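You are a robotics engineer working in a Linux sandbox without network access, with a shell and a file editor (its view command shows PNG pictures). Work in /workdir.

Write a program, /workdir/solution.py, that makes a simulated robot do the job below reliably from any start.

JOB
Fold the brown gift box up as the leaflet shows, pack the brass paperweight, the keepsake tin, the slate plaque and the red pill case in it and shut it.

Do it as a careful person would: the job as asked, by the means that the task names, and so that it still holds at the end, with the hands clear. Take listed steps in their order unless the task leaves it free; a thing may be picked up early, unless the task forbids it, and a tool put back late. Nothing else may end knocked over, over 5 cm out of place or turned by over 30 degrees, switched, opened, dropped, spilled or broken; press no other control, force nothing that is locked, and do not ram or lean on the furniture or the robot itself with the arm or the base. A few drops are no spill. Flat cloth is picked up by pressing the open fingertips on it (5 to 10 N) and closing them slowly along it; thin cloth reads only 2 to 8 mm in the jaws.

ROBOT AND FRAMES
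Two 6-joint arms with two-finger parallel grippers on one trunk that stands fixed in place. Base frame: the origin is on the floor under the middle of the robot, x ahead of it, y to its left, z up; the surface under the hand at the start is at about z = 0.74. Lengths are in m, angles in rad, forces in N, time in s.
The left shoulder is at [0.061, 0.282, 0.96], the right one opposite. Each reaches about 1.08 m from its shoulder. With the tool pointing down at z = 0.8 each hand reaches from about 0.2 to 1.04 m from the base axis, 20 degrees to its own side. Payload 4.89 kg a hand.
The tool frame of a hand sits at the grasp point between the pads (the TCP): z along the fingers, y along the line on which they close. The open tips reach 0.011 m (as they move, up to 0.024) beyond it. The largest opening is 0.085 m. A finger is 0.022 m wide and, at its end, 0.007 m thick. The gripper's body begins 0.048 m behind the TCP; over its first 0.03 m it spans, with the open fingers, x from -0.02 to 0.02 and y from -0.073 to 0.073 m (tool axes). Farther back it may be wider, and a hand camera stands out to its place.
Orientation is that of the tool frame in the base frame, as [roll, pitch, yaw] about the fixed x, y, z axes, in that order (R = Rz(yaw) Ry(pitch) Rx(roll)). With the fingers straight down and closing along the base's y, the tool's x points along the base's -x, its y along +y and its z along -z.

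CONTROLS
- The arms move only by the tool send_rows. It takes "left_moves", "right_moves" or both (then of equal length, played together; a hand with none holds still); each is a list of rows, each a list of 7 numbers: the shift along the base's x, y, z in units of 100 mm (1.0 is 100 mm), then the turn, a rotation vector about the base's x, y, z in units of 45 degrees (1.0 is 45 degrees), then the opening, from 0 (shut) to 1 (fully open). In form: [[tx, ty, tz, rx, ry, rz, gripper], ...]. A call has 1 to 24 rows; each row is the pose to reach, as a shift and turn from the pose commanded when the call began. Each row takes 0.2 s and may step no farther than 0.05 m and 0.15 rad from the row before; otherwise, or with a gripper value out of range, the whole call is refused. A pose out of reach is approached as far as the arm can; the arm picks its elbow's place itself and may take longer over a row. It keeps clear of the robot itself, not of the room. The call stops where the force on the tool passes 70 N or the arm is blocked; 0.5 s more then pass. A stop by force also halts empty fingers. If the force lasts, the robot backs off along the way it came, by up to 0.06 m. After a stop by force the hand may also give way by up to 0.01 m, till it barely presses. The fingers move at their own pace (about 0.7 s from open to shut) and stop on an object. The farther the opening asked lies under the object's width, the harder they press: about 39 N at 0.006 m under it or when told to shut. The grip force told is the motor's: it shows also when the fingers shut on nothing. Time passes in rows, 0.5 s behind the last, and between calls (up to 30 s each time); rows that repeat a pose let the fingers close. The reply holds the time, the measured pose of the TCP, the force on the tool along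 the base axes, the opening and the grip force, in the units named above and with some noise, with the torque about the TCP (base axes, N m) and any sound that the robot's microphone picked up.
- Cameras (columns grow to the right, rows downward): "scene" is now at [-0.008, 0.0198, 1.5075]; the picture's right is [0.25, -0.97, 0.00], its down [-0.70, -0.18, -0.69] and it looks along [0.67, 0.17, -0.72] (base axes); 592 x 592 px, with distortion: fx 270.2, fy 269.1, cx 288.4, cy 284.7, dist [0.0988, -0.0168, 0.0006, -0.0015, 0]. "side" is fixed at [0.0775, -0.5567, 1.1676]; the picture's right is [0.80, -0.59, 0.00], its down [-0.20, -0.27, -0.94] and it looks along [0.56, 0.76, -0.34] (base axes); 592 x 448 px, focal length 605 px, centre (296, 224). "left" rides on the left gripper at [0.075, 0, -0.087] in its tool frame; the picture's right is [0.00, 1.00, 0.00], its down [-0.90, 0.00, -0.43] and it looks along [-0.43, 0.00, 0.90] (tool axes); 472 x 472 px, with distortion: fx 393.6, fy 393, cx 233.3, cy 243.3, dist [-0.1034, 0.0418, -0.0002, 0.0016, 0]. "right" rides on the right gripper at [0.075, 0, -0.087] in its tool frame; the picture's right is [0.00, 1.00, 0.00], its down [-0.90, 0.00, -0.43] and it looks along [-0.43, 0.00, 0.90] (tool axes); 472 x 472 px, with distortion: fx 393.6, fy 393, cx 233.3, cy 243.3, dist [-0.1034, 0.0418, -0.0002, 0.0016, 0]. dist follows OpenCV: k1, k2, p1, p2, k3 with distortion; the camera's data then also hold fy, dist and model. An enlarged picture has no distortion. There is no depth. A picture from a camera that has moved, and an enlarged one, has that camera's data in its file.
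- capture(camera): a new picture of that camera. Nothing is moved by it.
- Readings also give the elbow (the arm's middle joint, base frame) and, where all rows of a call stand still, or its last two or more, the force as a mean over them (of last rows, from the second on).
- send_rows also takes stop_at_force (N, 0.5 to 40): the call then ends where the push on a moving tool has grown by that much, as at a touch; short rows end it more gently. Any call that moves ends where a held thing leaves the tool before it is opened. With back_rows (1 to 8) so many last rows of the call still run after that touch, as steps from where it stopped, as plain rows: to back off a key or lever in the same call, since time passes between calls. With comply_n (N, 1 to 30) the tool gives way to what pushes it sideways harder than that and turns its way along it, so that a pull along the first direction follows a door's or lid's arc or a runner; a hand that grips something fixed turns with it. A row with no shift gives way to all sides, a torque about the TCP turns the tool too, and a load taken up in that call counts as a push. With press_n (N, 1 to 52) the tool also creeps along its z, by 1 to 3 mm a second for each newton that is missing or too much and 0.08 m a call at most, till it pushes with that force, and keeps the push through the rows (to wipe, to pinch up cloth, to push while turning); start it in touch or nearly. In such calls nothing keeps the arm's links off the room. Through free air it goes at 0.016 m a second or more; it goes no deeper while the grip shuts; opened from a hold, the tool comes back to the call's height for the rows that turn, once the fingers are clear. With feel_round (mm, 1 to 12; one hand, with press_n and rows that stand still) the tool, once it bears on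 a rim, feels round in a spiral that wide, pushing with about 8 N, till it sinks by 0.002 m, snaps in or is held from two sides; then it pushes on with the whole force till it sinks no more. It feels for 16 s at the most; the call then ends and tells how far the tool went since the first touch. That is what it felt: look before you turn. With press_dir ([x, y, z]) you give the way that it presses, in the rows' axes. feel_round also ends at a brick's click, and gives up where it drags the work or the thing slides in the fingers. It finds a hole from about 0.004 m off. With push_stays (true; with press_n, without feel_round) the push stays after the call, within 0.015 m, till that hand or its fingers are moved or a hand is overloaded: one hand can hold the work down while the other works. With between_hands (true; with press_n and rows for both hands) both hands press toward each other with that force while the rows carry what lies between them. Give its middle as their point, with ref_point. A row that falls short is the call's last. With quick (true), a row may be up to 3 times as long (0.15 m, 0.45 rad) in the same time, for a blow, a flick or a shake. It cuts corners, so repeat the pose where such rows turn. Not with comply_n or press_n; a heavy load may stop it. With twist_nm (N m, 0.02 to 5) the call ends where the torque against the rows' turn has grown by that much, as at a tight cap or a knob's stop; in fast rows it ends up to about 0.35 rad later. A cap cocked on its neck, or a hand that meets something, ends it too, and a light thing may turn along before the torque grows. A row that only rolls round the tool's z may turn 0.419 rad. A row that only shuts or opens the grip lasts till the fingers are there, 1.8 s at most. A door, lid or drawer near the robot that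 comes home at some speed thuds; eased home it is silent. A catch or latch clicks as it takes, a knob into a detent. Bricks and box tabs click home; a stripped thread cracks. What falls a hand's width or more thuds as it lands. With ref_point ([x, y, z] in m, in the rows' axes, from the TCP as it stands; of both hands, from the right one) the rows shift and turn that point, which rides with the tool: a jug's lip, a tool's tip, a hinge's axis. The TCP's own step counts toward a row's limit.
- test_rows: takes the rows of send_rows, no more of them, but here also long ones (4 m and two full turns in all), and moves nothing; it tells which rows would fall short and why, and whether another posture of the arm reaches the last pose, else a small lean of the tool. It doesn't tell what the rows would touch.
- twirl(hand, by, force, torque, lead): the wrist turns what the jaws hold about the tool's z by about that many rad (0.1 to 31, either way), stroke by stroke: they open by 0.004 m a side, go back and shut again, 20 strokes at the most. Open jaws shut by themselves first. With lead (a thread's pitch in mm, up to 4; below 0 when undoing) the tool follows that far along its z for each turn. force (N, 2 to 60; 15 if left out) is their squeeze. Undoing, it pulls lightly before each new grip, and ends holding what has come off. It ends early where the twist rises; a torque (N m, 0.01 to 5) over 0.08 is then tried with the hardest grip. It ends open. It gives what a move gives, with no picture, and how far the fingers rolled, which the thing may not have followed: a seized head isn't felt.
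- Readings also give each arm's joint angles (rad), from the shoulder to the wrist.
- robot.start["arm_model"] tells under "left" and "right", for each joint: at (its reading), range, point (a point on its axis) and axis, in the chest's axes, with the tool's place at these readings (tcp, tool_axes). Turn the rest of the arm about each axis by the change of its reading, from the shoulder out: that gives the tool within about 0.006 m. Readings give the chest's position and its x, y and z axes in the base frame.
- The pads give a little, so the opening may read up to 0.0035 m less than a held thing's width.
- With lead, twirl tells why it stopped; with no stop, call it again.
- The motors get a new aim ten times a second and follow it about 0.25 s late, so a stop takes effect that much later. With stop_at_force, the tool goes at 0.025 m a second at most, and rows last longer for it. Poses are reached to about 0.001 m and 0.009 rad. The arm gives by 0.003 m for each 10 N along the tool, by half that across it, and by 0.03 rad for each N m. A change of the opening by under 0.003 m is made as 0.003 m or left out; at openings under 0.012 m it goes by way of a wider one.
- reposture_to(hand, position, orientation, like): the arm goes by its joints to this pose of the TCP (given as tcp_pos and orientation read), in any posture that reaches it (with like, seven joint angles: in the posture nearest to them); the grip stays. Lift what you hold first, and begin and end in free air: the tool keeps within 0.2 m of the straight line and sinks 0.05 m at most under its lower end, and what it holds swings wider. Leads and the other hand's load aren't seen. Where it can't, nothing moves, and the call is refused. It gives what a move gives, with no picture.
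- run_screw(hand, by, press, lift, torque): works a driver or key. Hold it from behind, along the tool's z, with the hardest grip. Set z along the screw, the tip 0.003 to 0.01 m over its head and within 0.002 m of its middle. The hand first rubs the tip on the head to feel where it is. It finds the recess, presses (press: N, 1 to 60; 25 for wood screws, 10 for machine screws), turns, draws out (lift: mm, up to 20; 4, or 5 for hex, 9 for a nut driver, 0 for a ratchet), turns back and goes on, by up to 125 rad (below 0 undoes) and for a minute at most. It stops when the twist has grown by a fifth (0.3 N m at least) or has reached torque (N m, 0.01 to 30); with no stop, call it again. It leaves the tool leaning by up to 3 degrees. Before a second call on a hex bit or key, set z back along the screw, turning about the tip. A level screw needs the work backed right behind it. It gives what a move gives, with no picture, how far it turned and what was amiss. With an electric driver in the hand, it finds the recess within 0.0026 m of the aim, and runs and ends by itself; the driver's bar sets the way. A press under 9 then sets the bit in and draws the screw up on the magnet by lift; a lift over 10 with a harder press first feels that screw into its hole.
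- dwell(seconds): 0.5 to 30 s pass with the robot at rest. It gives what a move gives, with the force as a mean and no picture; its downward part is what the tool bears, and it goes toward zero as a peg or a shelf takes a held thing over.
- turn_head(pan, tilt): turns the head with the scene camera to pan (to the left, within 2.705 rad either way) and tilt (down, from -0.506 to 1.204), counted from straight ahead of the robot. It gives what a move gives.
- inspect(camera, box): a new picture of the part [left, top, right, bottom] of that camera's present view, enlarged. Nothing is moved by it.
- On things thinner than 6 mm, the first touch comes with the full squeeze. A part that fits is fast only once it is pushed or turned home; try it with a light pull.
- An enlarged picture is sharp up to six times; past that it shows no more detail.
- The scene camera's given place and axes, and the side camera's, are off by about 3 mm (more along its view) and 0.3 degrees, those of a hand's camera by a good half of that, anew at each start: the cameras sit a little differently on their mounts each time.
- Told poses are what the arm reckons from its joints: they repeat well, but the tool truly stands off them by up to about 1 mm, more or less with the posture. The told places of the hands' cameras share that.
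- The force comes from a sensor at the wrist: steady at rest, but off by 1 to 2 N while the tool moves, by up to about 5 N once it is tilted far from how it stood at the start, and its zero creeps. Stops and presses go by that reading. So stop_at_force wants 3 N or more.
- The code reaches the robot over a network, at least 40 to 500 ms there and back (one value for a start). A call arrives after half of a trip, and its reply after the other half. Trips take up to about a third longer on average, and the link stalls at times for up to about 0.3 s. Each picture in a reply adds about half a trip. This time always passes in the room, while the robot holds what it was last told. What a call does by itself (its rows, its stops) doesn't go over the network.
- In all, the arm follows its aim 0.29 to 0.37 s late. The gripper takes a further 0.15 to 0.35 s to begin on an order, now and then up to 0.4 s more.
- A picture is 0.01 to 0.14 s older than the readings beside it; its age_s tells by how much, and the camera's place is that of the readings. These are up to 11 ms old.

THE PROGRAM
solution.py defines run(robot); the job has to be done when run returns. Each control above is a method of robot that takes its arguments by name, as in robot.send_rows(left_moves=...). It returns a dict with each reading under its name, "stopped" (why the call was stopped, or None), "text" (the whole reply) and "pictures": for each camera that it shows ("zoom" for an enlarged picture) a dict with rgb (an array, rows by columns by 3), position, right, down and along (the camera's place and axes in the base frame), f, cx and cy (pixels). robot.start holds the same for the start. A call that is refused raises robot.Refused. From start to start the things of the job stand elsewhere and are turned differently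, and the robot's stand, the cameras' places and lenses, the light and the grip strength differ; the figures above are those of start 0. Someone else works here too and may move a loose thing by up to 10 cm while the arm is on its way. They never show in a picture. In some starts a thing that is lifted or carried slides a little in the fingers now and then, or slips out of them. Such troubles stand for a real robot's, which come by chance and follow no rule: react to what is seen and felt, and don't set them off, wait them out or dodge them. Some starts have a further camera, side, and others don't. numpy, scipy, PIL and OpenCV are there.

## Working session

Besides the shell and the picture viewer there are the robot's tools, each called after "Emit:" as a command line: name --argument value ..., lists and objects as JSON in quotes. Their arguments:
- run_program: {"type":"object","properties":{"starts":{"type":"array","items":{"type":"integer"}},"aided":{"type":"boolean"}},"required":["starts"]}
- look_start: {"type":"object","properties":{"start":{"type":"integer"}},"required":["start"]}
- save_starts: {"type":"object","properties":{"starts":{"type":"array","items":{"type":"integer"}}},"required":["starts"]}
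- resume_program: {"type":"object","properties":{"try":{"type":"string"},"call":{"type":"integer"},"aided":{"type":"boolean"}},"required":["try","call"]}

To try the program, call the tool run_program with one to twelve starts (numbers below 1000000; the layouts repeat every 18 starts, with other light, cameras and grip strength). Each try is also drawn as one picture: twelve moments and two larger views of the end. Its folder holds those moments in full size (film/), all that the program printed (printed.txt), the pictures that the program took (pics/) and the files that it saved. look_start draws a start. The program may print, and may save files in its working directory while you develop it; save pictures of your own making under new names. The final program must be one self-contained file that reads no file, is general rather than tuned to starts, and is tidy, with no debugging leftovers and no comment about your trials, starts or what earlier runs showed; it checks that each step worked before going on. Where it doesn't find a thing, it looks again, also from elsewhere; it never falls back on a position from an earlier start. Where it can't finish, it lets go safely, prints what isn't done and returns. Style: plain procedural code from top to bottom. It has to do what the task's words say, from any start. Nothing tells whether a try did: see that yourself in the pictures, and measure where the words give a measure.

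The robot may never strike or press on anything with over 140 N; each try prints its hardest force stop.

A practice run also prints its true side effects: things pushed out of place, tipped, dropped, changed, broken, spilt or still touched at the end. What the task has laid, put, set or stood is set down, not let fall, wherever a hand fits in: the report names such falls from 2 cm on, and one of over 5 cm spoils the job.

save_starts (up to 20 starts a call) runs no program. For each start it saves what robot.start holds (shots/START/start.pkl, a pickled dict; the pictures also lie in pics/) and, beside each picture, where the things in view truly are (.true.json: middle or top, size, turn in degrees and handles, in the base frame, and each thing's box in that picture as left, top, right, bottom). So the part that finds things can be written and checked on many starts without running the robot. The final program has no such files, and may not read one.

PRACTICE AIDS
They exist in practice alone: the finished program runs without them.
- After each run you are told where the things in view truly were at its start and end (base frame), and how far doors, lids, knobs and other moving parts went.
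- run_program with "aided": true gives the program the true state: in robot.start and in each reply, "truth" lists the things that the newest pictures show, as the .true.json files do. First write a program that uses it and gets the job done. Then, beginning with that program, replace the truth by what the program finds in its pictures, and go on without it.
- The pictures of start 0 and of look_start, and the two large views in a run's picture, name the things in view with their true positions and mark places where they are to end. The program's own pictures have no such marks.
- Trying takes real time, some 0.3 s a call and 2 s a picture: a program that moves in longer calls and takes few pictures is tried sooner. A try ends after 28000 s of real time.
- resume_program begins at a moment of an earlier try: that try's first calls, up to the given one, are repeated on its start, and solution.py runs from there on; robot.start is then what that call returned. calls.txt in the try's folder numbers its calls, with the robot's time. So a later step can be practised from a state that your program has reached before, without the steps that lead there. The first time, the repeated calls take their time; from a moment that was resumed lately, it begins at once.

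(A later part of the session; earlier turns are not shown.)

```bash
cd /workdir && cat dev/ops.py dev/exp.py
```

```text
DOWN = (0, 0, -1)
def leaning(s, u, v, z=3, lean=25):
    """Hand s shut, the edge of its fingertips at (u, v, z), leaning out to its own side."""
    return pose((u, v, z), (-s * sin(lean), 0, -cos(lean)), (s, 0, 0), dx=11)

def park(s, z=200):
    h = HAND[s]
    move({h: [raised(h, z), pose((s * 270, 0, z), DOWN, (s, 0, 0), S.cmd[h][2])]})

def take_hold(s, q, press=34, z=130):
    """Hand s presses the card down with the pose q."""
    h = HAND[s]
    move({h: [raised(h, z), over(q, z), shifted(q, [0, 0, 30]), shifted(q, [0, 0, 6])]})
    move({h: [shifted(q, np.array([-0.09, 0, -0.36]) * press * (0.7 if OFFLINE else 1) - [0, 0, 1])]}, step=5)

def corner(L, a): return L * cos(a) + 1.5 * sin(a), 1.5 + L * sin(a) - 1.5 * cos(a)
def pusher(root, out):
    return lambda r, z: pose((root[0] + out[0] * r, root[1] + out[1] * r, z), DOWN, (*out, 0), dx=-11)

def raise_edge(h, f, L, push, first, rest, last=90):
    move({h: [f(L + 6, 40), f(L + 5, 10), f(L + 2.7, -0.4)]})
    move({h: [f(L - push, 0)]})
    move({h: [f(corner(L, a)[0] - push, corner(L, a)[1]) for a in np.linspace(0, first, 5)[1:]]}); show('first',None)
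    move({h: [f(L + 6, corner(L, first)[1]), f(L + 6, 2)]}); show('rest',None)
    drop = corner(L, rest)[1] - 2
    move({h: [f(corner(L, a)[0] - np.interp(a, [40, 70], [push, push * 0.6]), max(2, corner(L, a)[1] - drop)) for a in np.linspace(rest, last, 9)]})

def overfold(h, f, L, a1, dwell=7):
    g = lambda a: f(corner(L, a)[0] - 4 * sin(a), corner(L, a)[1] + 1.2 * cos(a))
    arc = [g(a) for a in np.linspace(90, a1, int((a1 - 90) / 12) + 2)]
    move({h: arc}); wait(dwell); show('over',None)
    move({h: arc[::-1] + [f(32, L - 6), f(32, L + 30)]})

def fold_side(s):
    truepose(); f = pusher((s * 86.5, 0), (s, 0))
    park(s); take_hold(-s, leaning(-s, -s * 40, 0)); move({HAND[s]: [over(f(56, 40))]})
    raise_edge(HAND[s], f, 49.8, 7.5, 36, 13); overfold(HAND[s], f, 41, 151); show('side',None)

def ear_pose(s, e, b, r=44):
    d = np.array([-s * sin(b), e * cos(b), 0]); m = np.array([-s * cos(b), -e * sin(b), 0])
    lean = np.interp(b, [100, 146], [14, 6])
    return pose(np.array([s * 88, e * 73.5, 10 + 11 * sin(b)]) + r * d - 1.5 * m, m * tan(lean) + DOWN, e * m, dx=e * 11)

def fold_ear(s, e, last=146):
    truepose(); h = HAND[s]; V=dict(view=None)
    start = shifted(ear_pose(s, e, 0), S.axes @ [s * 22, 0, 0])
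    move({h: [raised(h, 100), over(start, 100), start]})
    move({h: [ear_pose(s, e, x) for x in np.linspace(0, last, 12)]})
    wait(6); show('over',**V)
    move({h: [ear_pose(s, e, x) for x in np.linspace(last, 75, 6)[1:]]+[over(ear_pose(s,e,75),100)]}); show('ear',**V)

def jaw(s, inner, lean, g):
    """Hand s closing along v, the edge of its inner fingertip at (v, z), leaning away from the box."""
    return pose((s * 25, inner[0] - g / 2 * cos(lean), inner[1] - g / 2 * sin(lean)), (0, sin(lean), -cos(lean)), (s, 0, 0), g)

def curl_front(s):
    h = HAND[s]; V=dict(view=None,only='F T I')
    truepose(); k = pusher((0, -131.5), (0, -1)); K = 50.8
    move({h: [raised(h), over(k(K + 6, 40))]})
    move({h: [k(K + 6, 40), k(K + 5, 10), k(K + 2.7, -0.4)]})
    move({h: [k(K - 7, 0)]})
    move({h: [k(corner(K, a)[0] - 7, corner(K, a)[1] * 0.85) for a in np.linspace(0, 45, 6)[1:]]}); show('first',**V)
    move({h: [k(K + 5, 35), k(K + 5, 1)]}); show('rest',**V)
    f = pusher((0, -135), (0, -1)); L = 47.3
    move({h: [f(corner(L, a)[0] - np.interp(a, [40, 70], [7, 4]), max(1, corner(L, a)[1] - 12)) for a in np.linspace(15, 90, 9)]}); show('up',**V)
    overfold(h, f, 37, 144, dwell=2); show('curl',**V)

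def lift_front(s):
    h = HAND[s]; V=dict(view=(-10,8),at=(0,-70,60),only='F T I RS LS rf lf')
    def q(a, b, g, r=28):
        knee = np.array([-76.5 - 58.5 * cos(a), 1.5 + 58.5 * sin(a)])
        return pose((s * 25, *(knee + r * np.array([-cos(b), sin(b)]))), (0, cos(b), -sin(b)), (s, 0, 0), g)
    move({h: [raised(h), over(q(0, 78, 36))]})
    move({h: [q(0, 78, 36)]}); move({h: [q(0, 78, 0)]}); show('grip',**V)
    move({h: [q(a, 78 + a * 0.4, 0) for a in np.linspace(0, 78, 8)[1:]]}); show('lifted',**V)
    move({h: [q(a, 78 + a * 0.4, 0) for a in (60,45)]+[q(36, 105, 0)]})
    move({h: [q(36, 105, 40)]}); move({h: [q(36, 105, 40, 70)]}); show('rest',**V)

def roll_front(s):
    truepose(); h = HAND[s]; V=dict(view=(-10,8),at=(0,-70,60),only='F T I RS LS rf lf')
    def j(out, lean, g): return jaw(s, np.array(out) + g * np.array([cos(lean), sin(lean)]), lean, g)
    move({h: [j((-150, 90), 30, 85)]})
    move({h: [j((-140, 40), 30, 85), j((-128, 17), 30, 85)]}); show('at', **V)
    for w,l,g in (((-105,20),30,85),((-86,32),35,85),((-74,45),45,85),((-74,45),45,42)):
        move({h: [j(w, l, g)]}); show('up', **V)
    for n, o in (((-43,60),(-73,44)),((-46,46),(-73,39)),((-52,35),(-74,32)),((-59,26),(-76,24)),((-66,18),(-77,17))):
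        n = np.array(n); d = n - o
        move({h: [jaw(s, n, np.degrees(np.arctan2(d[1], d[0])), np.hypot(*d))]*2}); show('roll %d'%n[0], **V)
    move({h: [jaw(s, (-73, 16), 0, 0)]*3}); show('pinch', **V); log(gap(h)); peek(at=(0,-70,30),half=60)
    move({h: [jaw(s, (-73, 9), 0, 0)]*3}); show('down', **V)
    move({h: [jaw(s, (-58, 14), 0, 30)]*2}); show('open', **V)

def swung(s, a, g, lean, r=0):
    """Hand s on its side wall, the body of the box being swung up by a about the back crease."""
    v, z = -86 - r * sin(lean), 22 + r * cos(lean)
    return pose((s * 86.5, 76.5 + v * cos(a) + z * sin(a), 1.5 - v * sin(a) + z * cos(a)), (0, sin(lean - a), -cos(lean - a)), (0, -1, 0), g)

def swing_up(s, last=84):
    h = HAND[s]; V=dict(view=(0,10),at=(0,80,70),only='B L RS LS rb lb')
    truepose(); take_hold(-s, leaning(-s, -s * 40, 205))
    move({h: [raised(h), over(swung(s, 0, 30, 35, 50)), swung(s, 0, 30, 35, 50), swung(s, 0, 30, 35)]}); move({h: [swung(s, 0, 0, 35)]}); show('grip',**V)
    move({h: [swung(s, a, 0, 35) for a in np.linspace(0, last, 12)]}); show('up',**V)
    move({h: [swung(s, a, 0, 35) for a in np.linspace(last, 42, 6)]})
    move({h: [swung(s, 42, 30, 35)]}); move({h: [swung(s, 42, 30, 35, 60)]}); park(s); show('rest',**V)

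def fold_flap(s):
    h = HAND[s]; f = pusher((0, 270), (0, 1)); V=dict(view=(0,10),at=(0,200,60),only='B L FL')
    take_hold(-s, pose((0, 188, 3), (s * tan(18), tan(28), -1), (0, -1, 0), dx=11))
    move({h: [raised(h, 200), over(f(48, 40), 200)]})
    raise_edge(h, f, 42.5, 7.5, 38, 13); overfold(h, f, 34, 175); park(s); show('flap',**V)

def fold_wing(s):
    h = HAND[s]; f = pusher((s * 82, 207), (s, 0)); V=dict(view=(90,10),at=(0,200,60),only='B L FL rw lw')
    park(s); take_hold(-s, leaning(-s, -s * 35, 205)); move({h: [raised(h), over(f(48, 40))]})
    raise_edge(h, f, 41.8, 7.5, 38, 13); overfold(h, f, 34, 163); show('wing',**V)

def swing_down(s):
    h, o = HAND[s], HAND[-s]; V=dict(view=(0,10),at=(0,80,70),only='B L FL rw lw')
    move({h: [raised(h, 200), over(swung(s, 42, 30, 35, 60), 200), swung(s, 42, 30, 35, 60), swung(s, 42, 30, 35)]}); move({h: [swung(s, 42, 0, 35)]}); show('grip',**V)
    park(-s)
    move({h: [swung(s, a, 0, 35) for a in np.linspace(42, -2, 7)]}); show('down',**V)
    move({h: [swung(s, -2, 30, 35)]}); move({h: [swung(s, 0, 30, 35, 60)]}); park(s); show('rest',**V)

def lid_point(s, b, l, r, out=1.5):
    """The pushing finger on the outside of the lid, r from the lid's crease."""
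    a = b + l
    v, z = 76.5 + 51.8 * cos(b) + r * cos(a) + out * sin(a), 1.5 + 51.8 * sin(b) + r * sin(a) - out * cos(a)
    return v, z

def shut_lid(s):
    h, o = HAND[s], HAND[-s]; V=dict(view=(0,10),at=(0,40,90),only='B L FL rw lw')
    truepose(); f = pusher((s * 30, 0), (0, 1))
    q = lambda g, r=0: pose((-s * (35 + r * sin(40)), -73.2, 33 + r * cos(40)), (s * sin(40), 0, -cos(40)), (-s, 0, 0), g)
    move({o: [over(q(36, 50)), q(36, 50), q(36)], h: [pose((s * 200, 280, 220), DOWN, (0, 1, 0)), f(280, 220)]}); move({o: [q(0)], h: [f(270, 70)]})
    edge = lambda b: (lid_point(s, b, 0, 142)[0], lid_point(s, b, 0, 142)[1] - 22)
    move({h: [f(*edge(b)) for b in np.linspace(30, 90, 8)]}); show('up',**V)
    for l in (20,45):
        move({h: [f(*lid_point(s, 90, x, 120)) for x in (l-15,l-7,l)]}); show('lid',**V)
    move({o: [q(26)]}); move({o: [q(26, 90), q(26, 200)]}); show('left', **V)
    for l in (55,65,72,80,86,90,93,96):
        move({h: [f(*lid_point(s, 90, l, 120))]}); show('lid',**V)
        if force(h)[2] > 30: break
    wait(2); move({h: [f(-42, 70)]}); show('off',**V); move({h: [f(-42, 200)]}); show('shut',**V)
def main():
    park(1)
    swing_up(1); peek(at=(0,120,50)); fold_flap(1); fold_wing(1); fold_wing(-1); peek(at=(0,120,50)); swing_down(-1); peek(at=(0,80,60)); shut_lid(1); peek(at=(0,0,50))
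```

```bash
cd /workdir && cat dev/sim.py dev/off.py dev/arm.py dev/util.py dev/zooms.py
```

```text
"""Rough offline model (own design aid): blank + two floating grippers, API subset of the robot."""
import numpy as np, mujoco, cv2, arm
from scipy.spatial.transform import Rotation as Rot
LONG={'F':'front wall','B':'back wall','RS':'right side','LS':'left side','T':'wall top','I':'inner wall','rf':'right front ear','lf':'left front ear','rb':'right back ear','lb':'left back ear','L':'lid','FL':'lid flap','rw':'right lid wing','lw':'left lid wing'}
def rect(a,b,c,d): return [(a,c),(b,c),(b,d),(a,d)]
def mir(P,a,b): return [(a*x,b*y) for x,y in P]
ear=[(88.8,74),(134.5,74),(134.5,112.5),(125,132.5),(88.8,132.5)]
wing=[(82.5,135),(100,146),(114,162),(123.8,181.5),(123.8,247),(82.5,263)]
POLY={None:[rect(-86,86,-68,76),rect(-86,86,-76,-72.3),rect(-29,29,-72.3,-68),rect(65.5,86,-72.3,-68),rect(-86,-65.5,-72.3,-68)],
 'RS':[rect(87,136.3,-73.5,73.5)],'LS':[rect(-136.3,-87,-73.5,73.5)],'rb':[ear],'rf':[mir(ear,1,-1)],'lb':[mir(ear,-1,1)],'lf':[mir(ear,-1,-1)],
 'F':[rect(-87.2,87.2,-128,-77)],'T':[rect(-83,83,-134.7,-128.3)],'I':[[(-82.5,-135.3),(82.5,-135.3),(80.3,-182.3),(-80.3,-182.3)],rect(30.5,64,-185.4,-182.3),rect(-64,-30.5,-185.4,-182.3)],
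 'B':[rect(-86,86,77,128)],'L':[rect(-82,82,128.3,270)],'FL':[[(-76.5,270.6),(76.5,270.6),(76.5,295),(65,312.5),(-65,312.5),(-76.5,295)]],'rw':[wing],'lw':[mir(wing,-1,1)]}
HINGE={'RS':(None,(86.5,0),(1,0),148),'LS':(None,(-86.5,0),(-1,0),148),'F':(None,(0,-76.5),(0,-1),173),'B':(None,(0,76.5),(0,1),172),
 'rf':('RS',(112,-73.5),(0,-1),46),'rb':('RS',(112,73.5),(0,1),46),'lf':('LS',(-112,-73.5),(0,-1),46),'lb':('LS',(-112,73.5),(0,1),46),
 'T':('F',(0,-128),(0,-1),166),'I':('T',(0,-135),(0,-1),165),'L':('B',(0,128),(0,1),164),'FL':('L',(0,270.3),(0,1),153),'rw':('L',(82,201),(1,0),128),'lw':('L',(-82,201),(-1,0),128)}
def fm(a): return ' '.join('%.6g'%x for x in np.ravel(a))
def build(c,yaw,items,mu):
    meshes=[]
    def mesh(V,extra=''):
        n='m%d'%len(meshes); meshes.append('<mesh name="%s" vertex="%s"/>'%(n,fm(np.array(V)*1e-3))); return '<geom type="mesh" mesh="%s" %s/>'%(n,extra)
    def box(lo,hi,extra=''):
        lo=np.array(lo)*1e-3; hi=np.array(hi)*1e-3; return '<geom type="box" pos="%s" size="%s" %s/>'%(fm((lo+hi)/2),fm(abs(hi-lo)/2),extra)
    def panel(n):
        s=''
        for P in POLY[n]:
            a=np.array(P,float)
            if len(P)==4 and len(set(a[:,0]))==2: s+=box([*a.min(0),0],[*a.max(0),3],'class="card"')
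            else: s+=mesh([(x,y,z) for x,y in P for z in (0,3)],'class="card"')
        for k,(par,p,e,L) in HINGE.items():
            if par==n: s+='<body name="%s"><joint name="%s" pos="%s" axis="%s" armature="%g" damping="%g" frictionloss="%g"/>%s</body>'%(k,k,fm(np.array([*p,1.5])*1e-3),fm([e[1],-e[0],0]),2e-4*L/148,0.01*L/148,0.02*L/148,panel(k))
        return s
    def hand(h):
        s='<body name="%s"><joint type="free" name="%s"/><inertial pos="0 0 0" mass="2" diaginertia=".02 .02 .02"/>'%(h,h)
        G='class="hand"'
        s+=mesh([(x,y,z) for x,y,z in [(a*18,b*22,-63) for a in(-1,1) for b in(-1,1)]+[(a*30,b*38,-85) for a in(-1,1) for b in(-1,1)]+[(a*33,b*33,-140) for a in(-1,1) for b in(-1,1)]],G)
        s+='<geom type="cylinder" pos="0 0 -.22" size=".042 .08" %s/>'%G+box([30,-15,-120],[60,15,-100],G)+'<geom type="box" pos=".08 0 -.099" euler="0 -25 0" size=".022 .022 .013" %s/>'%G
        for k,sg in (('a',1),('b',-1)):
            f=lambda V:[(x,sg*y,z-138.2) for x,y,z in V]
            sx=lambda V:[(a*x,y,z) for x,y,z in V for a in(-1,1)]
            s+='<body><joint name="%s%s" pos="%s" axis="%d 0 0" armature=".005" damping=".3"/>'%(h,k,fm(np.array([0,sg*13.2,60.9-138.2])*1e-3),sg)
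            s+=mesh(f(sx([(19.5,8,64),(19.5,17,56),(19.5,46,109.5),(19.5,55,108),(19.5,55,101)])),G+' density="500"')
            s+='<body><joint name="%s%s2" pos="%s" axis="%d 0 0" armature=".002" damping=".02"/>'%(h,k,fm(np.array([0,sg*50.2,104.9-138.2])*1e-3),sg)
            s+=box(*f([(-11,42.7,111.9),(11,49.7,149.4)]),G+' density="500"')
            s+=mesh(f(sx([(7,49.7,146.5),(7,55,146.5),(13.5,45,103),(13.5,45,110),(13.5,73,102),(13.5,72,94)])),G+' density="500"')
            s+=mesh(f(sx([(10,62,98),(10,73,98),(10,66,50),(10,56,50)])),G+' density="100"')
            s+='</body></body>'
        return s+'</body>'
    w='<geom type="plane" size="2 2 .1" pos="0 0 .74" friction=".4" contype="1" conaffinity="7"/>'
    w+='<body name="box" pos="%s" euler="0 0 %g"><freejoint/>%s</body>'%(fm([*c,.74]),np.degrees(yaw),panel(None))
    w+=hand('left')+hand('right')
    for n,(p,sz,ms) in items.items():
        w+='<body name="%s" pos="%s"><freejoint/><geom type="%s" size="%s" mass="%g" friction=".4" contype="2" conaffinity="7"/></body>'%(n,fm(p),'box' if len(sz)==3 else 'cylinder',fm(sz),ms)
    eq=''.join('<joint joint1="%s%s2" joint2="%s%s" polycoef="0 -1 0 0 0" solref=".004 1" solimp=".99 .999 .001"/>'%(h,k,h,k) for h in('left','right') for k in 'ab')
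    eq+=''.join('<joint joint1="%sa" joint2="%sb" solref=".004 1" solimp=".99 .999 .001"/>'%(h,h) for h in('left','right'))
    act=''.join('<position joint="%sa" kp="60" forcerange="-4.4 4.4"/>'%h for h in('left','right'))
    return '''<mujoco><option timestep=".001" integrator="implicitfast" cone="elliptic" impratio="10"/>
<default><geom solref=".004 1" solimp=".97 .995 .0005"/><default class="card"><geom density="170" friction=".4" contype="2" conaffinity="7"/></default>
<default class="hand"><geom friction="%g" contype="4" conaffinity="3"/></default></default><asset>%s</asset><worldbody>%s</worldbody><equality>%s</equality><actuator>%s</actuator></mujoco>'''%(mu,''.join(meshes),w,eq,act)
def gq(g): return np.arctan2(37,44)-np.arcsin((37-42.7*(1-g))/57.5)
class Refused(Exception): pass
class Robot:
    Refused=Refused
    def __init__(s,c=(.53,.1),yaw=-np.pi/2,items={},mu=.6,stiff=1,keep=.6,pre=None,latch=False):
        s.m=m=mujoco.MjModel.from_xml_string(build(c,yaw,items,mu)); s.d=d=mujoco.MjData(m); s.items=items; s.keep=keep
        s.N=list(HINGE); s.j=np.array([m.joint(n).id for n in s.N]); s.qa=m.jnt_qposadr[s.j]; s.len=np.array([HINGE[n][3] for n in s.N])/148*stiff
        s.mx=np.zeros(14); s.creep=np.zeros(14); s.cmd={}; s.g={}; s.t=0; s.F={}; s.hit=set(); s.film=[]; s.fmax=0
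        if latch: pre={**dict(F=150,T=150,I=150,RS=149,LS=149,rf=150,lf=150,rb=141,lb=141),**(pre or {})}; s.len*=[12 if n in('F','T','I','RS','LS') else 1 for n in s.N]
        for i,n in enumerate(s.N):
            if pre and n in pre: s.mx[i]=np.radians(pre[n]); s.creep[i]=1; d.qpos[s.qa[i]]=keep*s.mx[i]
        for h,p in (('left',[.56,.29,.98]),('right',[.63,-.2,1.07])):
            a=m.joint(h).qposadr[0]; d.qpos[a:a+3]=p; d.qpos[a+3:a+7]=[0,0,1,0]; s.cmd[h]=(np.array(p),Rot.from_quat([0,1,0,0])); s.g[h]=1; s.F[h]=np.zeros(3)
        s.aim={h:(s.cmd[h][0].copy(),s.cmd[h][1]) for h in s.cmd}; s.gnow=dict(s.g)
        s.hb={h:m.body(h).id for h in s.cmd}; s.ha={h:m.joint(h).qposadr[0] for h in s.cmd}; s.hv={h:m.joint(h).dofadr[0] for h in s.cmd}
        for h in s.cmd: m.dof_damping[s.hv[h]:s.hv[h]+3]=100; m.dof_damping[s.hv[h]+3:s.hv[h]+6]=1.2
        mujoco.mj_forward(m,d); s.adv(.3); s.start=s.reply()
    def crease(s,dt):
        q=s.d.qpos[s.qa]; s.mx=np.maximum(s.mx,q); y=np.radians(14)
        s.creep+=(1-s.creep)*(1-np.exp(-dt/3.5))*((q>.9*s.mx)&(s.mx>y))
        q0=s.keep*np.maximum(0,s.mx-y*(1-s.creep)); tau=np.interp(s.mx,np.radians([14,40,92,125]),[.28,.28,.2,.15])
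        s.m.qpos_spring[s.qa]=q0; s.m.jnt_stiffness[s.j]=s.len*tau/np.maximum(y,s.mx-s.keep*np.maximum(0,s.mx-y))
    def adv(s,T,goal=None,stop=None):
        m,d=s.m,s.d; n=int(round(T/.005)); goal=goal or s.aim; tr={}
        for h in s.cmd:
            p0,R0=s.aim[h]; p1,R1=goal[h]; t=np.arange(1,n+1)[:,None]/n
            tr[h]=(p0+(p1-p0)*t,(Rot.from_rotvec((R1*R0.inv()).as_rotvec()*t)*R0).as_quat()[:,[3,0,1,2]])
        e=np.zeros(3); w=np.zeros(3)
        for i in range(n):
            for k,h in enumerate(s.cmd):
                a=s.ha[h]; F=(tr[h][0][i]-d.qpos[a:a+3])*[2600,2600,3000]; mujoco.mju_subQuat(e,tr[h][1][i],d.qpos[a+3:a+7]); mujoco.mju_rotVecQuat(w,e,d.qpos[a+3:a+7])
                s.F[h]=-F+100*d.qvel[s.hv[h]:s.hv[h]+3]; d.xfrc_applied[s.hb[h],:3]=F+[0,0,9.81*m.body_subtreemass[s.hb[h]]]; d.xfrc_applied[s.hb[h],3:]=w*33
                s.gnow[h]+=np.clip(s.g[h]-s.gnow[h],-.007,.007); d.ctrl[k]=gq(s.gnow[h])
            if i%4==0: s.crease(.02)
            mujoco.mj_step(m,d,5); s.t+=.005
            if i%8==0:
                f=max(np.linalg.norm(s.F[h]) for h in s.cmd); s.fmax=max(s.fmax,f)
                if f>70 or (stop and any(np.linalg.norm(s.F[h]-stop[1][h])>stop[0] for h in stop[1])):
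                    s.aim={h:(tr[h][0][i],Rot.from_quat(tr[h][1][i][[1,2,3,0]])) for h in s.cmd}; return 'limit' if f>70 else 'as much as was asked'
        s.aim=dict(goal)
    def reply(s,stopped=None):
        d=s.d; r={'stopped':stopped,'text':'','clock':s.t,'pictures':{}}
        for h in s.cmd:
            r[h+'_tcp_pos']=d.xpos[s.hb[h]].copy(); r[h+'_orientation']=Rot.from_matrix(d.xmat[s.hb[h]].reshape(3,3)).as_euler('xyz'); r[h+'_ft_force']=np.round(s.F[h],1)
            q=d.joint(h+'a').qpos[0]; r[h+'_opening']=2e-3*(57.5*np.sin(np.arctan2(37,44)-q)+5.7); r[h+'_finger_force']=0
        R=d.body('box').xmat.reshape(3,3)
        T=[dict(name='brown gift box',centre=list(d.body('box').xpos+R[:,2]*.0015),yaw=np.degrees(np.arctan2(R[1,0],R[0,0])),tilt=round(np.degrees(np.arccos(min(1,R[2,2])))))]
        T+=[dict(name='brown gift box '+LONG[n],now=np.degrees(d.qpos[s.qa[i]]),pivot=list(d.xanchor[s.j[i]])) for i,n in enumerate(s.N)]
        T+=[dict(name=n,centre=list(d.body(n).xpos),yaw=0) for n in s.items]
        r['truth']=T; return r
    def send_rows(s,left_moves=None,right_moves=None,stop_at_force=None,**kw):
        rows={h:v for h,v in (('left',left_moves),('right',right_moves)) if v}; st=None; f0={h:s.F[h].copy() for h in rows}
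        for i in range(len(next(iter(rows.values())))):
            goal=dict(s.aim); T=.2
            for h,v in rows.items():
                r=np.array(v[i]); goal[h]=(s.cmd[h][0]+r[:3]*.1,Rot.from_rotvec(r[3:6]*np.pi/4)*s.cmd[h][1]); dist=np.linalg.norm(goal[h][0]-s.aim[h][0])
                assert dist<.0501 and (goal[h][1]*s.aim[h][1].inv()).magnitude()<.42
                if dist<1e-6: T=max(T,abs(r[6]-s.gnow[h])*.72)
                s.g[h]=r[6]
                if stop_at_force: T=max(T,dist/.025)
            st=s.adv(T,goal,stop_at_force and (stop_at_force,f0)); s.clear()
            if st: break
        if st=='limit': s.aim={h:(s.d.xpos[s.hb[h]].copy(),s.aim[h][1]) for h in s.cmd}
        s.cmd=dict(s.aim); s.adv(.3); s.crease(.6); return s.reply(st)
    def clear(s):
        m=s.m; G={h:[g for g in range(m.ngeom) if m.body_rootid[m.geom_bodyid[g]]==s.hb[h]] for h in s.hb}
        d=min(mujoco.mj_geomDistance(m,s.d,a,b,.06,None) or 1 for a in G['left'] for b in G['right'])*1e3; s.near=min(getattr(s,'near',60),d)
        if not hasattr(s,'arms'): s.arms={h:arm.Arm(h) for h in s.hb}; s.w={}
        for h,a in s.arms.items():
            e=a.ik(s.aim[h][0],s.aim[h][1].as_matrix())
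            if e>1: s.w['REACH_'+h[0]]=max(s.w.get('REACH_'+h[0],0),e)
            if a.q[2]<.45: s.w['ELBOW_'+h[0]]=min(s.w.get('ELBOW_'+h[0],99),np.degrees(a.q[2]))
            if abs(a.q[5])>2.9: s.w['J6_'+h[0]]=np.degrees(a.q[5])
            if abs(np.sin(a.q[4]))<.3: s.w['SING_'+h[0]]=np.degrees(a.q[4])
            sp=a.spheres(); low=(sp[:,2]-sp[:,3]-.74).min()*1e3
            if low<90: s.w['LOW_'+h[0]]=min(s.w.get('LOW_'+h[0],999),low)
        g=arm.gap(*s.arms.values())
        if g<60: s.w['ARM']=min(s.w.get('ARM',99),g)
    def dwell(s,seconds): s.crease(seconds); s.adv(.2); return s.reply()
    def capture(s,camera): r=s.reply(); r['pictures']={camera:None}; return r
    def contacts(s):
        out={}; f=np.zeros(6)
        for i,c in enumerate(s.d.contact):
            n=[s.m.body(s.m.geom_bodyid[g]).name or 'f.'+s.m.body(s.m.body_rootid[s.m.geom_bodyid[g]]).name[0]+str(g-s.m.body_geomadr[s.m.geom_bodyid[g]] if s.m.body_geomnum[s.m.geom_bodyid[g]]>1 else 'L') for g in c.geom]
            if 'world' in n and not any(x.startswith(('f.','left','right')) for x in n): continue
            mujoco.mj_contactForce(s.m,s.d,i,f); k='-'.join(sorted(n)); out[k]=out.get(k,0)+f[0]
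        n=getattr(s,'near',60); s.near=60; w=getattr(s,'w',{}); s.w={}
        return ' '.join('%s:%.0f'%kv for kv in out.items() if kv[1]>.5)+(' NEAR %.0f'%n if n<35 else '')+''.join(' %s %.0f'%kv for kv in w.items())
    def draw(s,label='',view=(-60,25),at=(0,0,40),scale=1.1,size=(330,260)):
        """z-buffered orthographic sketch; view = azimuth, elevation in the box frame"""
        m,d=s.m,s.d; from scipy.spatial import ConvexHull
        R=d.body('box').xmat.reshape(3,3); B=Rot.from_euler('z',np.arctan2(R[1,0],R[0,0])); az,el=np.radians(view)
        n=B.apply([np.cos(az)*np.cos(el),np.sin(az)*np.cos(el),np.sin(el)]); rt=B.apply([-np.sin(az),np.cos(az),0]); up=np.cross(n,rt); o=d.body('box').xpos+B.apply(at)*1e-3
        img=np.full((size[1],size[0],3),235,np.uint8); Z=np.full(img.shape[:2],-1e9); Y,X=np.mgrid[:size[1],:size[0]]
        for g in range(1,m.ngeom):
            if m.geom_type[g]==7: i=m.geom_dataid[g]; V=m.mesh_vert[m.mesh_vertadr[i]:m.mesh_vertadr[i]+m.mesh_vertnum[i]]
            elif m.geom_type[g]==6: V=np.array([(a,b,c) for a in(-1,1) for b in(-1,1) for c in(-1,1)])*m.geom_size[g]
            else: V=np.array([(np.cos(a)*m.geom_size[g][0],np.sin(a)*m.geom_size[g][0],c*m.geom_size[g][1]) for a in np.arange(12)*np.pi/6 for c in(-1,1)])
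            V=(V@d.geom_xmat[g].reshape(3,3).T+d.geom_xpos[g]-o)*1e3*scale; Q=np.c_[V@rt+size[0]/2,size[1]/2-V@up,V@n]; H=ConvexHull(Q)
            root=m.body(m.body_rootid[m.geom_bodyid[g]]).name; col=np.array({'box':(110,170+(m.geom_bodyid[g]%3)*20,230),'left':(200,130,110),'right':(120,170,120)}.get(root,(80,80,220)))
            for t,e in zip(H.simplices,H.equations):
                if e[2]<.02: continue
                M=np.zeros(Z.shape,np.uint8); cv2.fillConvexPoly(M,np.round(Q[t,:2]*16).astype(np.int32),1,8,4); k=np.nonzero(M)
                z=np.clip(-(e[0]*k[1]+e[1]*k[0]+e[3])/e[2],Q[t,2].min(),Q[t,2].max()); ok=z>Z[k]; k=(k[0][ok],k[1][ok]); Z[k]=z[ok]; img[k]=col*(.45+.5*abs(e[:3]@[.3,-.6,.74]))
        cv2.putText(img,label,(3,12),0,.42,(0,0,0),1); s.film.append(img); return img
    def sheet(s,path='/tmp/a.png',cols=4):
        f=s.film+[s.film[0]*0]*(-len(s.film)%cols); cv2.imwrite(path,np.vstack([np.hstack(f[i:i+cols]) for i in range(0,len(f),cols)]))
import sys; sys.path.insert(0,'/workdir/dev')
import sim
for f in ('core','dbg','ops'): exec(open('/workdir/dev/%s.py'%f).read())
OFFLINE=True
def new(**k):
    r=sim.Robot(**k); begin(r); truepose(); return r
"""offline arm kinematics + capsules (m)"""
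import numpy as np,pickle
from scipy.spatial.transform import Rotation as Rot
M=pickle.load(open('/workdir/shots/2/start.pkl','rb'))['arm_model']; J=[0,1,3,4,5,6]
def rot(a,t):
    K=np.array([[0,-a[2],a[1]],[a[2],0,-a[0]],[-a[1],a[0],0]]); return np.eye(3)+np.sin(t)*K+(1-np.cos(t))*K@K
class Arm:
    def __init__(s,h):
        m=M[h]; s.at=np.array(m['at'])[J]; s.P=np.array(m['point'])[J]+[0,0,.96]; s.A=np.array(m['axis'])[J]; s.A/=np.linalg.norm(s.A,axis=1)[:,None]
        s.tcp=np.array(m['tcp'])+[0,0,.96]; s.R=np.array(m['tool_axes']).T; s.rng=np.array(m['range'])[J]; s.q=s.at.copy()
    def fk(s,q):
        R=np.eye(3); t=np.zeros(3); P=[]; A=[]
        for p,a,d in zip(s.P,s.A,q-s.at):
            P.append(R@p+t); A.append(R@a); r=rot(a,d); t=t+R@(p-r@p); R=R@r
        return R@s.tcp+t,R@s.R,np.array(P),np.array(A)
    def ik(s,p,R):
        q=s.q.copy()
        for i in range(40):
            t,r,P,A=s.fk(q); e=np.r_[p-t,.3*Rot.from_matrix(R@r.T).as_rotvec()]
            if np.linalg.norm(e)<2e-4: break
            Jm=np.c_[np.cross(A,t-P),.3*A].T; q=np.clip(q+np.clip(np.linalg.solve(Jm.T@Jm+1e-5*np.eye(6),Jm.T@e),-.3,.3),*s.rng.T)
        s.q=q; return np.linalg.norm(e)*1e3
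    def spheres(s):
        t,R,P,A=s.fk(s.q); z=R[:,2]; w=t-.242*z; d=(P[4]-P[3])/.127; e=(w-P[4])/.1; L=lambda a,b,r,n: np.c_[np.linspace(a,b,n),np.full(n,r)]
        return np.vstack([L(P[2],P[3],.047,10),L(P[3],P[3]+d*.06,.042,2),L(P[4]-e*.03,w,.042,5),L(w-z*.03,t-z*.11,.042,6)])
def gap(a,b):
    A=a.spheres(); B=b.spheres(); D=np.linalg.norm(A[:,None,:3]-B[None,:,:3],axis=2)-A[:,3:]-B[:,3]; return D.min()*1e3
import numpy as np, cv2, json, pickle, glob
from PIL import Image
def project(pic,P):
    P=np.asarray(P,float); d=P-np.asarray(pic['position'])
    z=d@np.asarray(pic['along']); x=d@np.asarray(pic['right'])/z; y=d@np.asarray(pic['down'])/z
    if 'dist' in pic and pic['dist'] is not None:
        k1,k2,p1,p2,k3=pic['dist']; r2=x*x+y*y; g=1+k1*r2+k2*r2*r2+k3*r2**3
        x,y=x*g+2*p1*x*y+p2*(r2+2*x*x), y*g+p1*(r2+2*y*y)+2*p2*x*y
        bad=r2>2.6
        x=np.where(bad,1e3,x)
    u=pic['f']*x+pic['cx']; v=pic.get('fy',pic['f'])*y+pic['cy']
    u=np.where(z>0.01,u,-1e4)
    return np.stack([u,v],-1)
def load(path):
    p=json.load(open(path[:-4]+'.json')); p['rgb']=np.array(Image.open(path).convert('RGB')); return p
def ortho(pic,o,eu,ev,nu,nv,res):
    a,b=np.meshgrid(np.arange(nu)*res,np.arange(nv)*res)
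    P=np.asarray(o)+a[...,None]*np.asarray(eu)+b[...,None]*np.asarray(ev)
    uv=project(pic,P).astype(np.float32)
    return cv2.remap(pic['rgb'],uv[...,0],uv[...,1],cv2.INTER_LINEAR)
def truth(s):
    T={}
    for f in glob.glob(f'/workdir/shots/{s}/pics/*.true.json'):
        for t in json.load(open(f))['things']: T[t['name']]=t
    return T
def start(s): return pickle.load(open(f'/workdir/shots/{s}/start.pkl','rb'))
import cv2,numpy as np,glob,sys
fs=sorted(glob.glob('/workdir/runs/%s*/pics/*zoom.png'%sys.argv[1]),key=lambda f:int(f.split('/')[-1].split('_')[0]))
n=int(sys.argv[2]) if len(sys.argv)>2 else 4; fs=fs[-n:]
w=500 if n<=4 else 400
ims=[cv2.resize(cv2.imread(f),(w,int(w*.757)),interpolation=cv2.INTER_AREA) for f in fs]; c=2 if n<=4 else 3
ims+=[ims[0]*0]*(-len(ims)%c)
cv2.imwrite('/tmp/a.png',np.vstack([np.hstack(ims[i:i+c]) for i in range(0,len(ims),c)]))
```

```bash
cd /workdir && cat runs/026_start2/log.txt; cat runs/026_start2/calls.txt | tail -20; ls runs/026_start2 runs/026_start2/pics; cat shots/2/pics/*scene.true.json | head -c 5000
```

```text
#106 grip|RS=90 rb=85|536,83 y-94 t0|L-0,-3,26 R3,2,0 
#107 up|RS=90 rb=89 lb=89|603,78 y-94 t83|L0,-3,26 R-0,-2,3 
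#111 rest|B=28 RS=90 LS=89 rb=85 lb=84|545,82 y-94 t28|L-0,-3,26 R-0,0,0 
  !! 116 None right hand out of reach, approached as far as the arm can: row 12 (row 12: joint 3 at its end (1 is at the shoulder); short by 0.039 m and 0.14 rad)
#116 abort||545,82 y-94 t28|L-2,1,23 R0,-0,0 
98 221.4 s send_rows
99 224.2 s send_rows
100 224.4 s capture
101 224.7 s inspect
102 227.7 s send_rows
103 230.7 s send_rows
104 232.4 s send_rows
105 236.7 s send_rows
106 238.5 s send_rows
107 241.8 s send_rows
108 244.9 s send_rows
109 246.3 s send_rows
110 247.6 s send_rows
111 250.9 s send_rows
112 251.1 s capture
113 251.4 s inspect
114 255.9 s send_rows
115 257.6 s send_rows
116 261.1 s send_rows
117 261.3 s inspect
runs/026_start2:
calls.txt
film
film.png
log.txt
pics
printed.txt
solution.py
state.txt

runs/026_start2/pics:
134_zoom.json
134_zoom.png
147_side.json
147_side.png
148_zoom.json
148_zoom.png
152_zoom.json
152_zoom.png
{"time_s": 0.0, "things": [{"name": "brown gift box", "centre": [0.534, 0.083, 0.741], "size": [0.173, 0.153, 0.003], "yaw": -95.0, "tilt": 0, "foot_top_z": [0.74, 0.743], "box": [224, 314, 281, 353]}, {"name": "brass paperweight", "centre": [0.603, -0.203, 0.748], "size": [0.042, 0.042, 0.017], "yaw": 76.0, "tilt": 0, "foot_top_z": [0.74, 0.757], "box": [327, 306, 340, 318]}, {"name": "brown gift box inside", "top": [0.536, 0.082, 0.743], "size": [0.146, 0.116], "yaw": -95.0}, {"name": "keepsake tin", "centre": [0.497, -0.188, 0.749], "size": [0.05, 0.05, 0.018], "yaw": -98.0, "tilt": 0, "foot_top_z": [0.74, 0.758], "box": [327, 330, 342, 345]}, {"name": "slate plaque", "centre": [0.695, -0.197, 0.748], "size": [0.05, 0.04, 0.017], "yaw": -159.0, "tilt": 0, "foot_top_z": [0.74, 0.757], "box": [320, 287, 336, 301]}, {"name": "red pill case", "centre": [0.77,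 -0.308, 0.748], "size": [0.066, 0.04, 0.017], "yaw": -66.0, "tilt": 0, "foot_top_z": [0.74, 0.757], "box": [343, 273, 362, 285]}, {"name": "brown gift box left back ear", "centre": [0.644, 0.186, 0.741], "handles": [[0.665, 0.174, 0.741]], "moves": "turns", "axis": [-0.08, -1.0, 0.0], "pivot": [0.616, 0.189, 0.741], "now": 0.0, "shut_open": [90.0, 0.0], "box": [219, 303, 235, 315]}, {"name": "brown gift box left lid wing", "centre": [0.744, 0.167, 0.741], "handles": [[0.757, 0.182, 0.741]], "moves": "turns", "axis": [1.0, -0.08, 0.0], "pivot": [0.739, 0.148, 0.741], "now": 0.0, "shut_open": [90.0, 0.0], "box": [228, 279, 242, 303]}, {"name": "brown gift box back wall", "centre": [0.636, 0.074, 0.741], "moves": "turns", "axis": [-0.08, -1.0, 0.0], "pivot": [0.61, 0.076, 0.741], "now": -0.0, "shut_open": [90.0, 0.0], "box": [233, 303, 281, 316]}, {"name": "brown gift box lid", "centre": [0.732, 0.066, 0.741], "moves": "turns", "axis": [-0.08, -1.0, 0.0], "pivot": [0.661, 0.072, 0.741], "now": 0.0, "shut_open": [90.0, 0.0], "box": [236, 278, 282, 305]}, {"name": "blue column", "centre": [0.598, -0.51, 0.767], "size": [0.027, 0.027, 0.055], "yaw": -90.0, "tilt": 0, "foot_top_z": [0.74, 0.795], "box": [414, 299, 428, 315]}, {"name": "brown gift box left side", "centre": [0.543, 0.194, 0.741], "moves": "turns", "axis": [1.0, -0.08, 0.0], "pivot": [0.541, 0.169, 0.741], "now": -0.0, "shut_open": [90.0, 0.0], "box": [209, 315, 233, 351]}, {"name": "brown gift box lid flap", "centre": [0.825, 0.059, 0.741], "handles": [[0.838, 0.058, 0.741]], "moves": "turns", "axis": [-0.08, -1.0, 0.0], "pivot": [0.804, 0.061, 0.741], "now": 0.0, "shut_open": [90.0, 0.0], "box": [243, 271, 281, 279]}, {"name": "gold star", "centre": [0.488, -0.53, 0.77], "size": [0.046, 0.028, 0.061], "yaw": -90.0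, "tilt": 0, "foot_top_z": [0.74, 0.801], "box": [433, 326, 451, 341]}, {"name": "brown gift box right lid wing", "centre": [0.727, -0.035, 0.741], "handles": [[0.738, -0.051, 0.741]], "moves": "turns", "axis": [-1.0, 0.08, 0.0], "pivot": [0.726, -0.015, 0.741], "now": 0.0, "shut_open": [90.0, 0.0], "box": [280, 279, 292, 303]}, {"name": "brown gift box right back ear", "centre": [0.626, -0.037, 0.741], "handles": [[0.648, -0.035, 0.741]], "moves": "turns", "axis": [-0.08, -1.0, 0.0], "pivot": [0.598, -0.036, 0.741], "now": 0.0, "shut_open": [90.0, 0.0], "box": [281, 304, 294, 316]}]}
```

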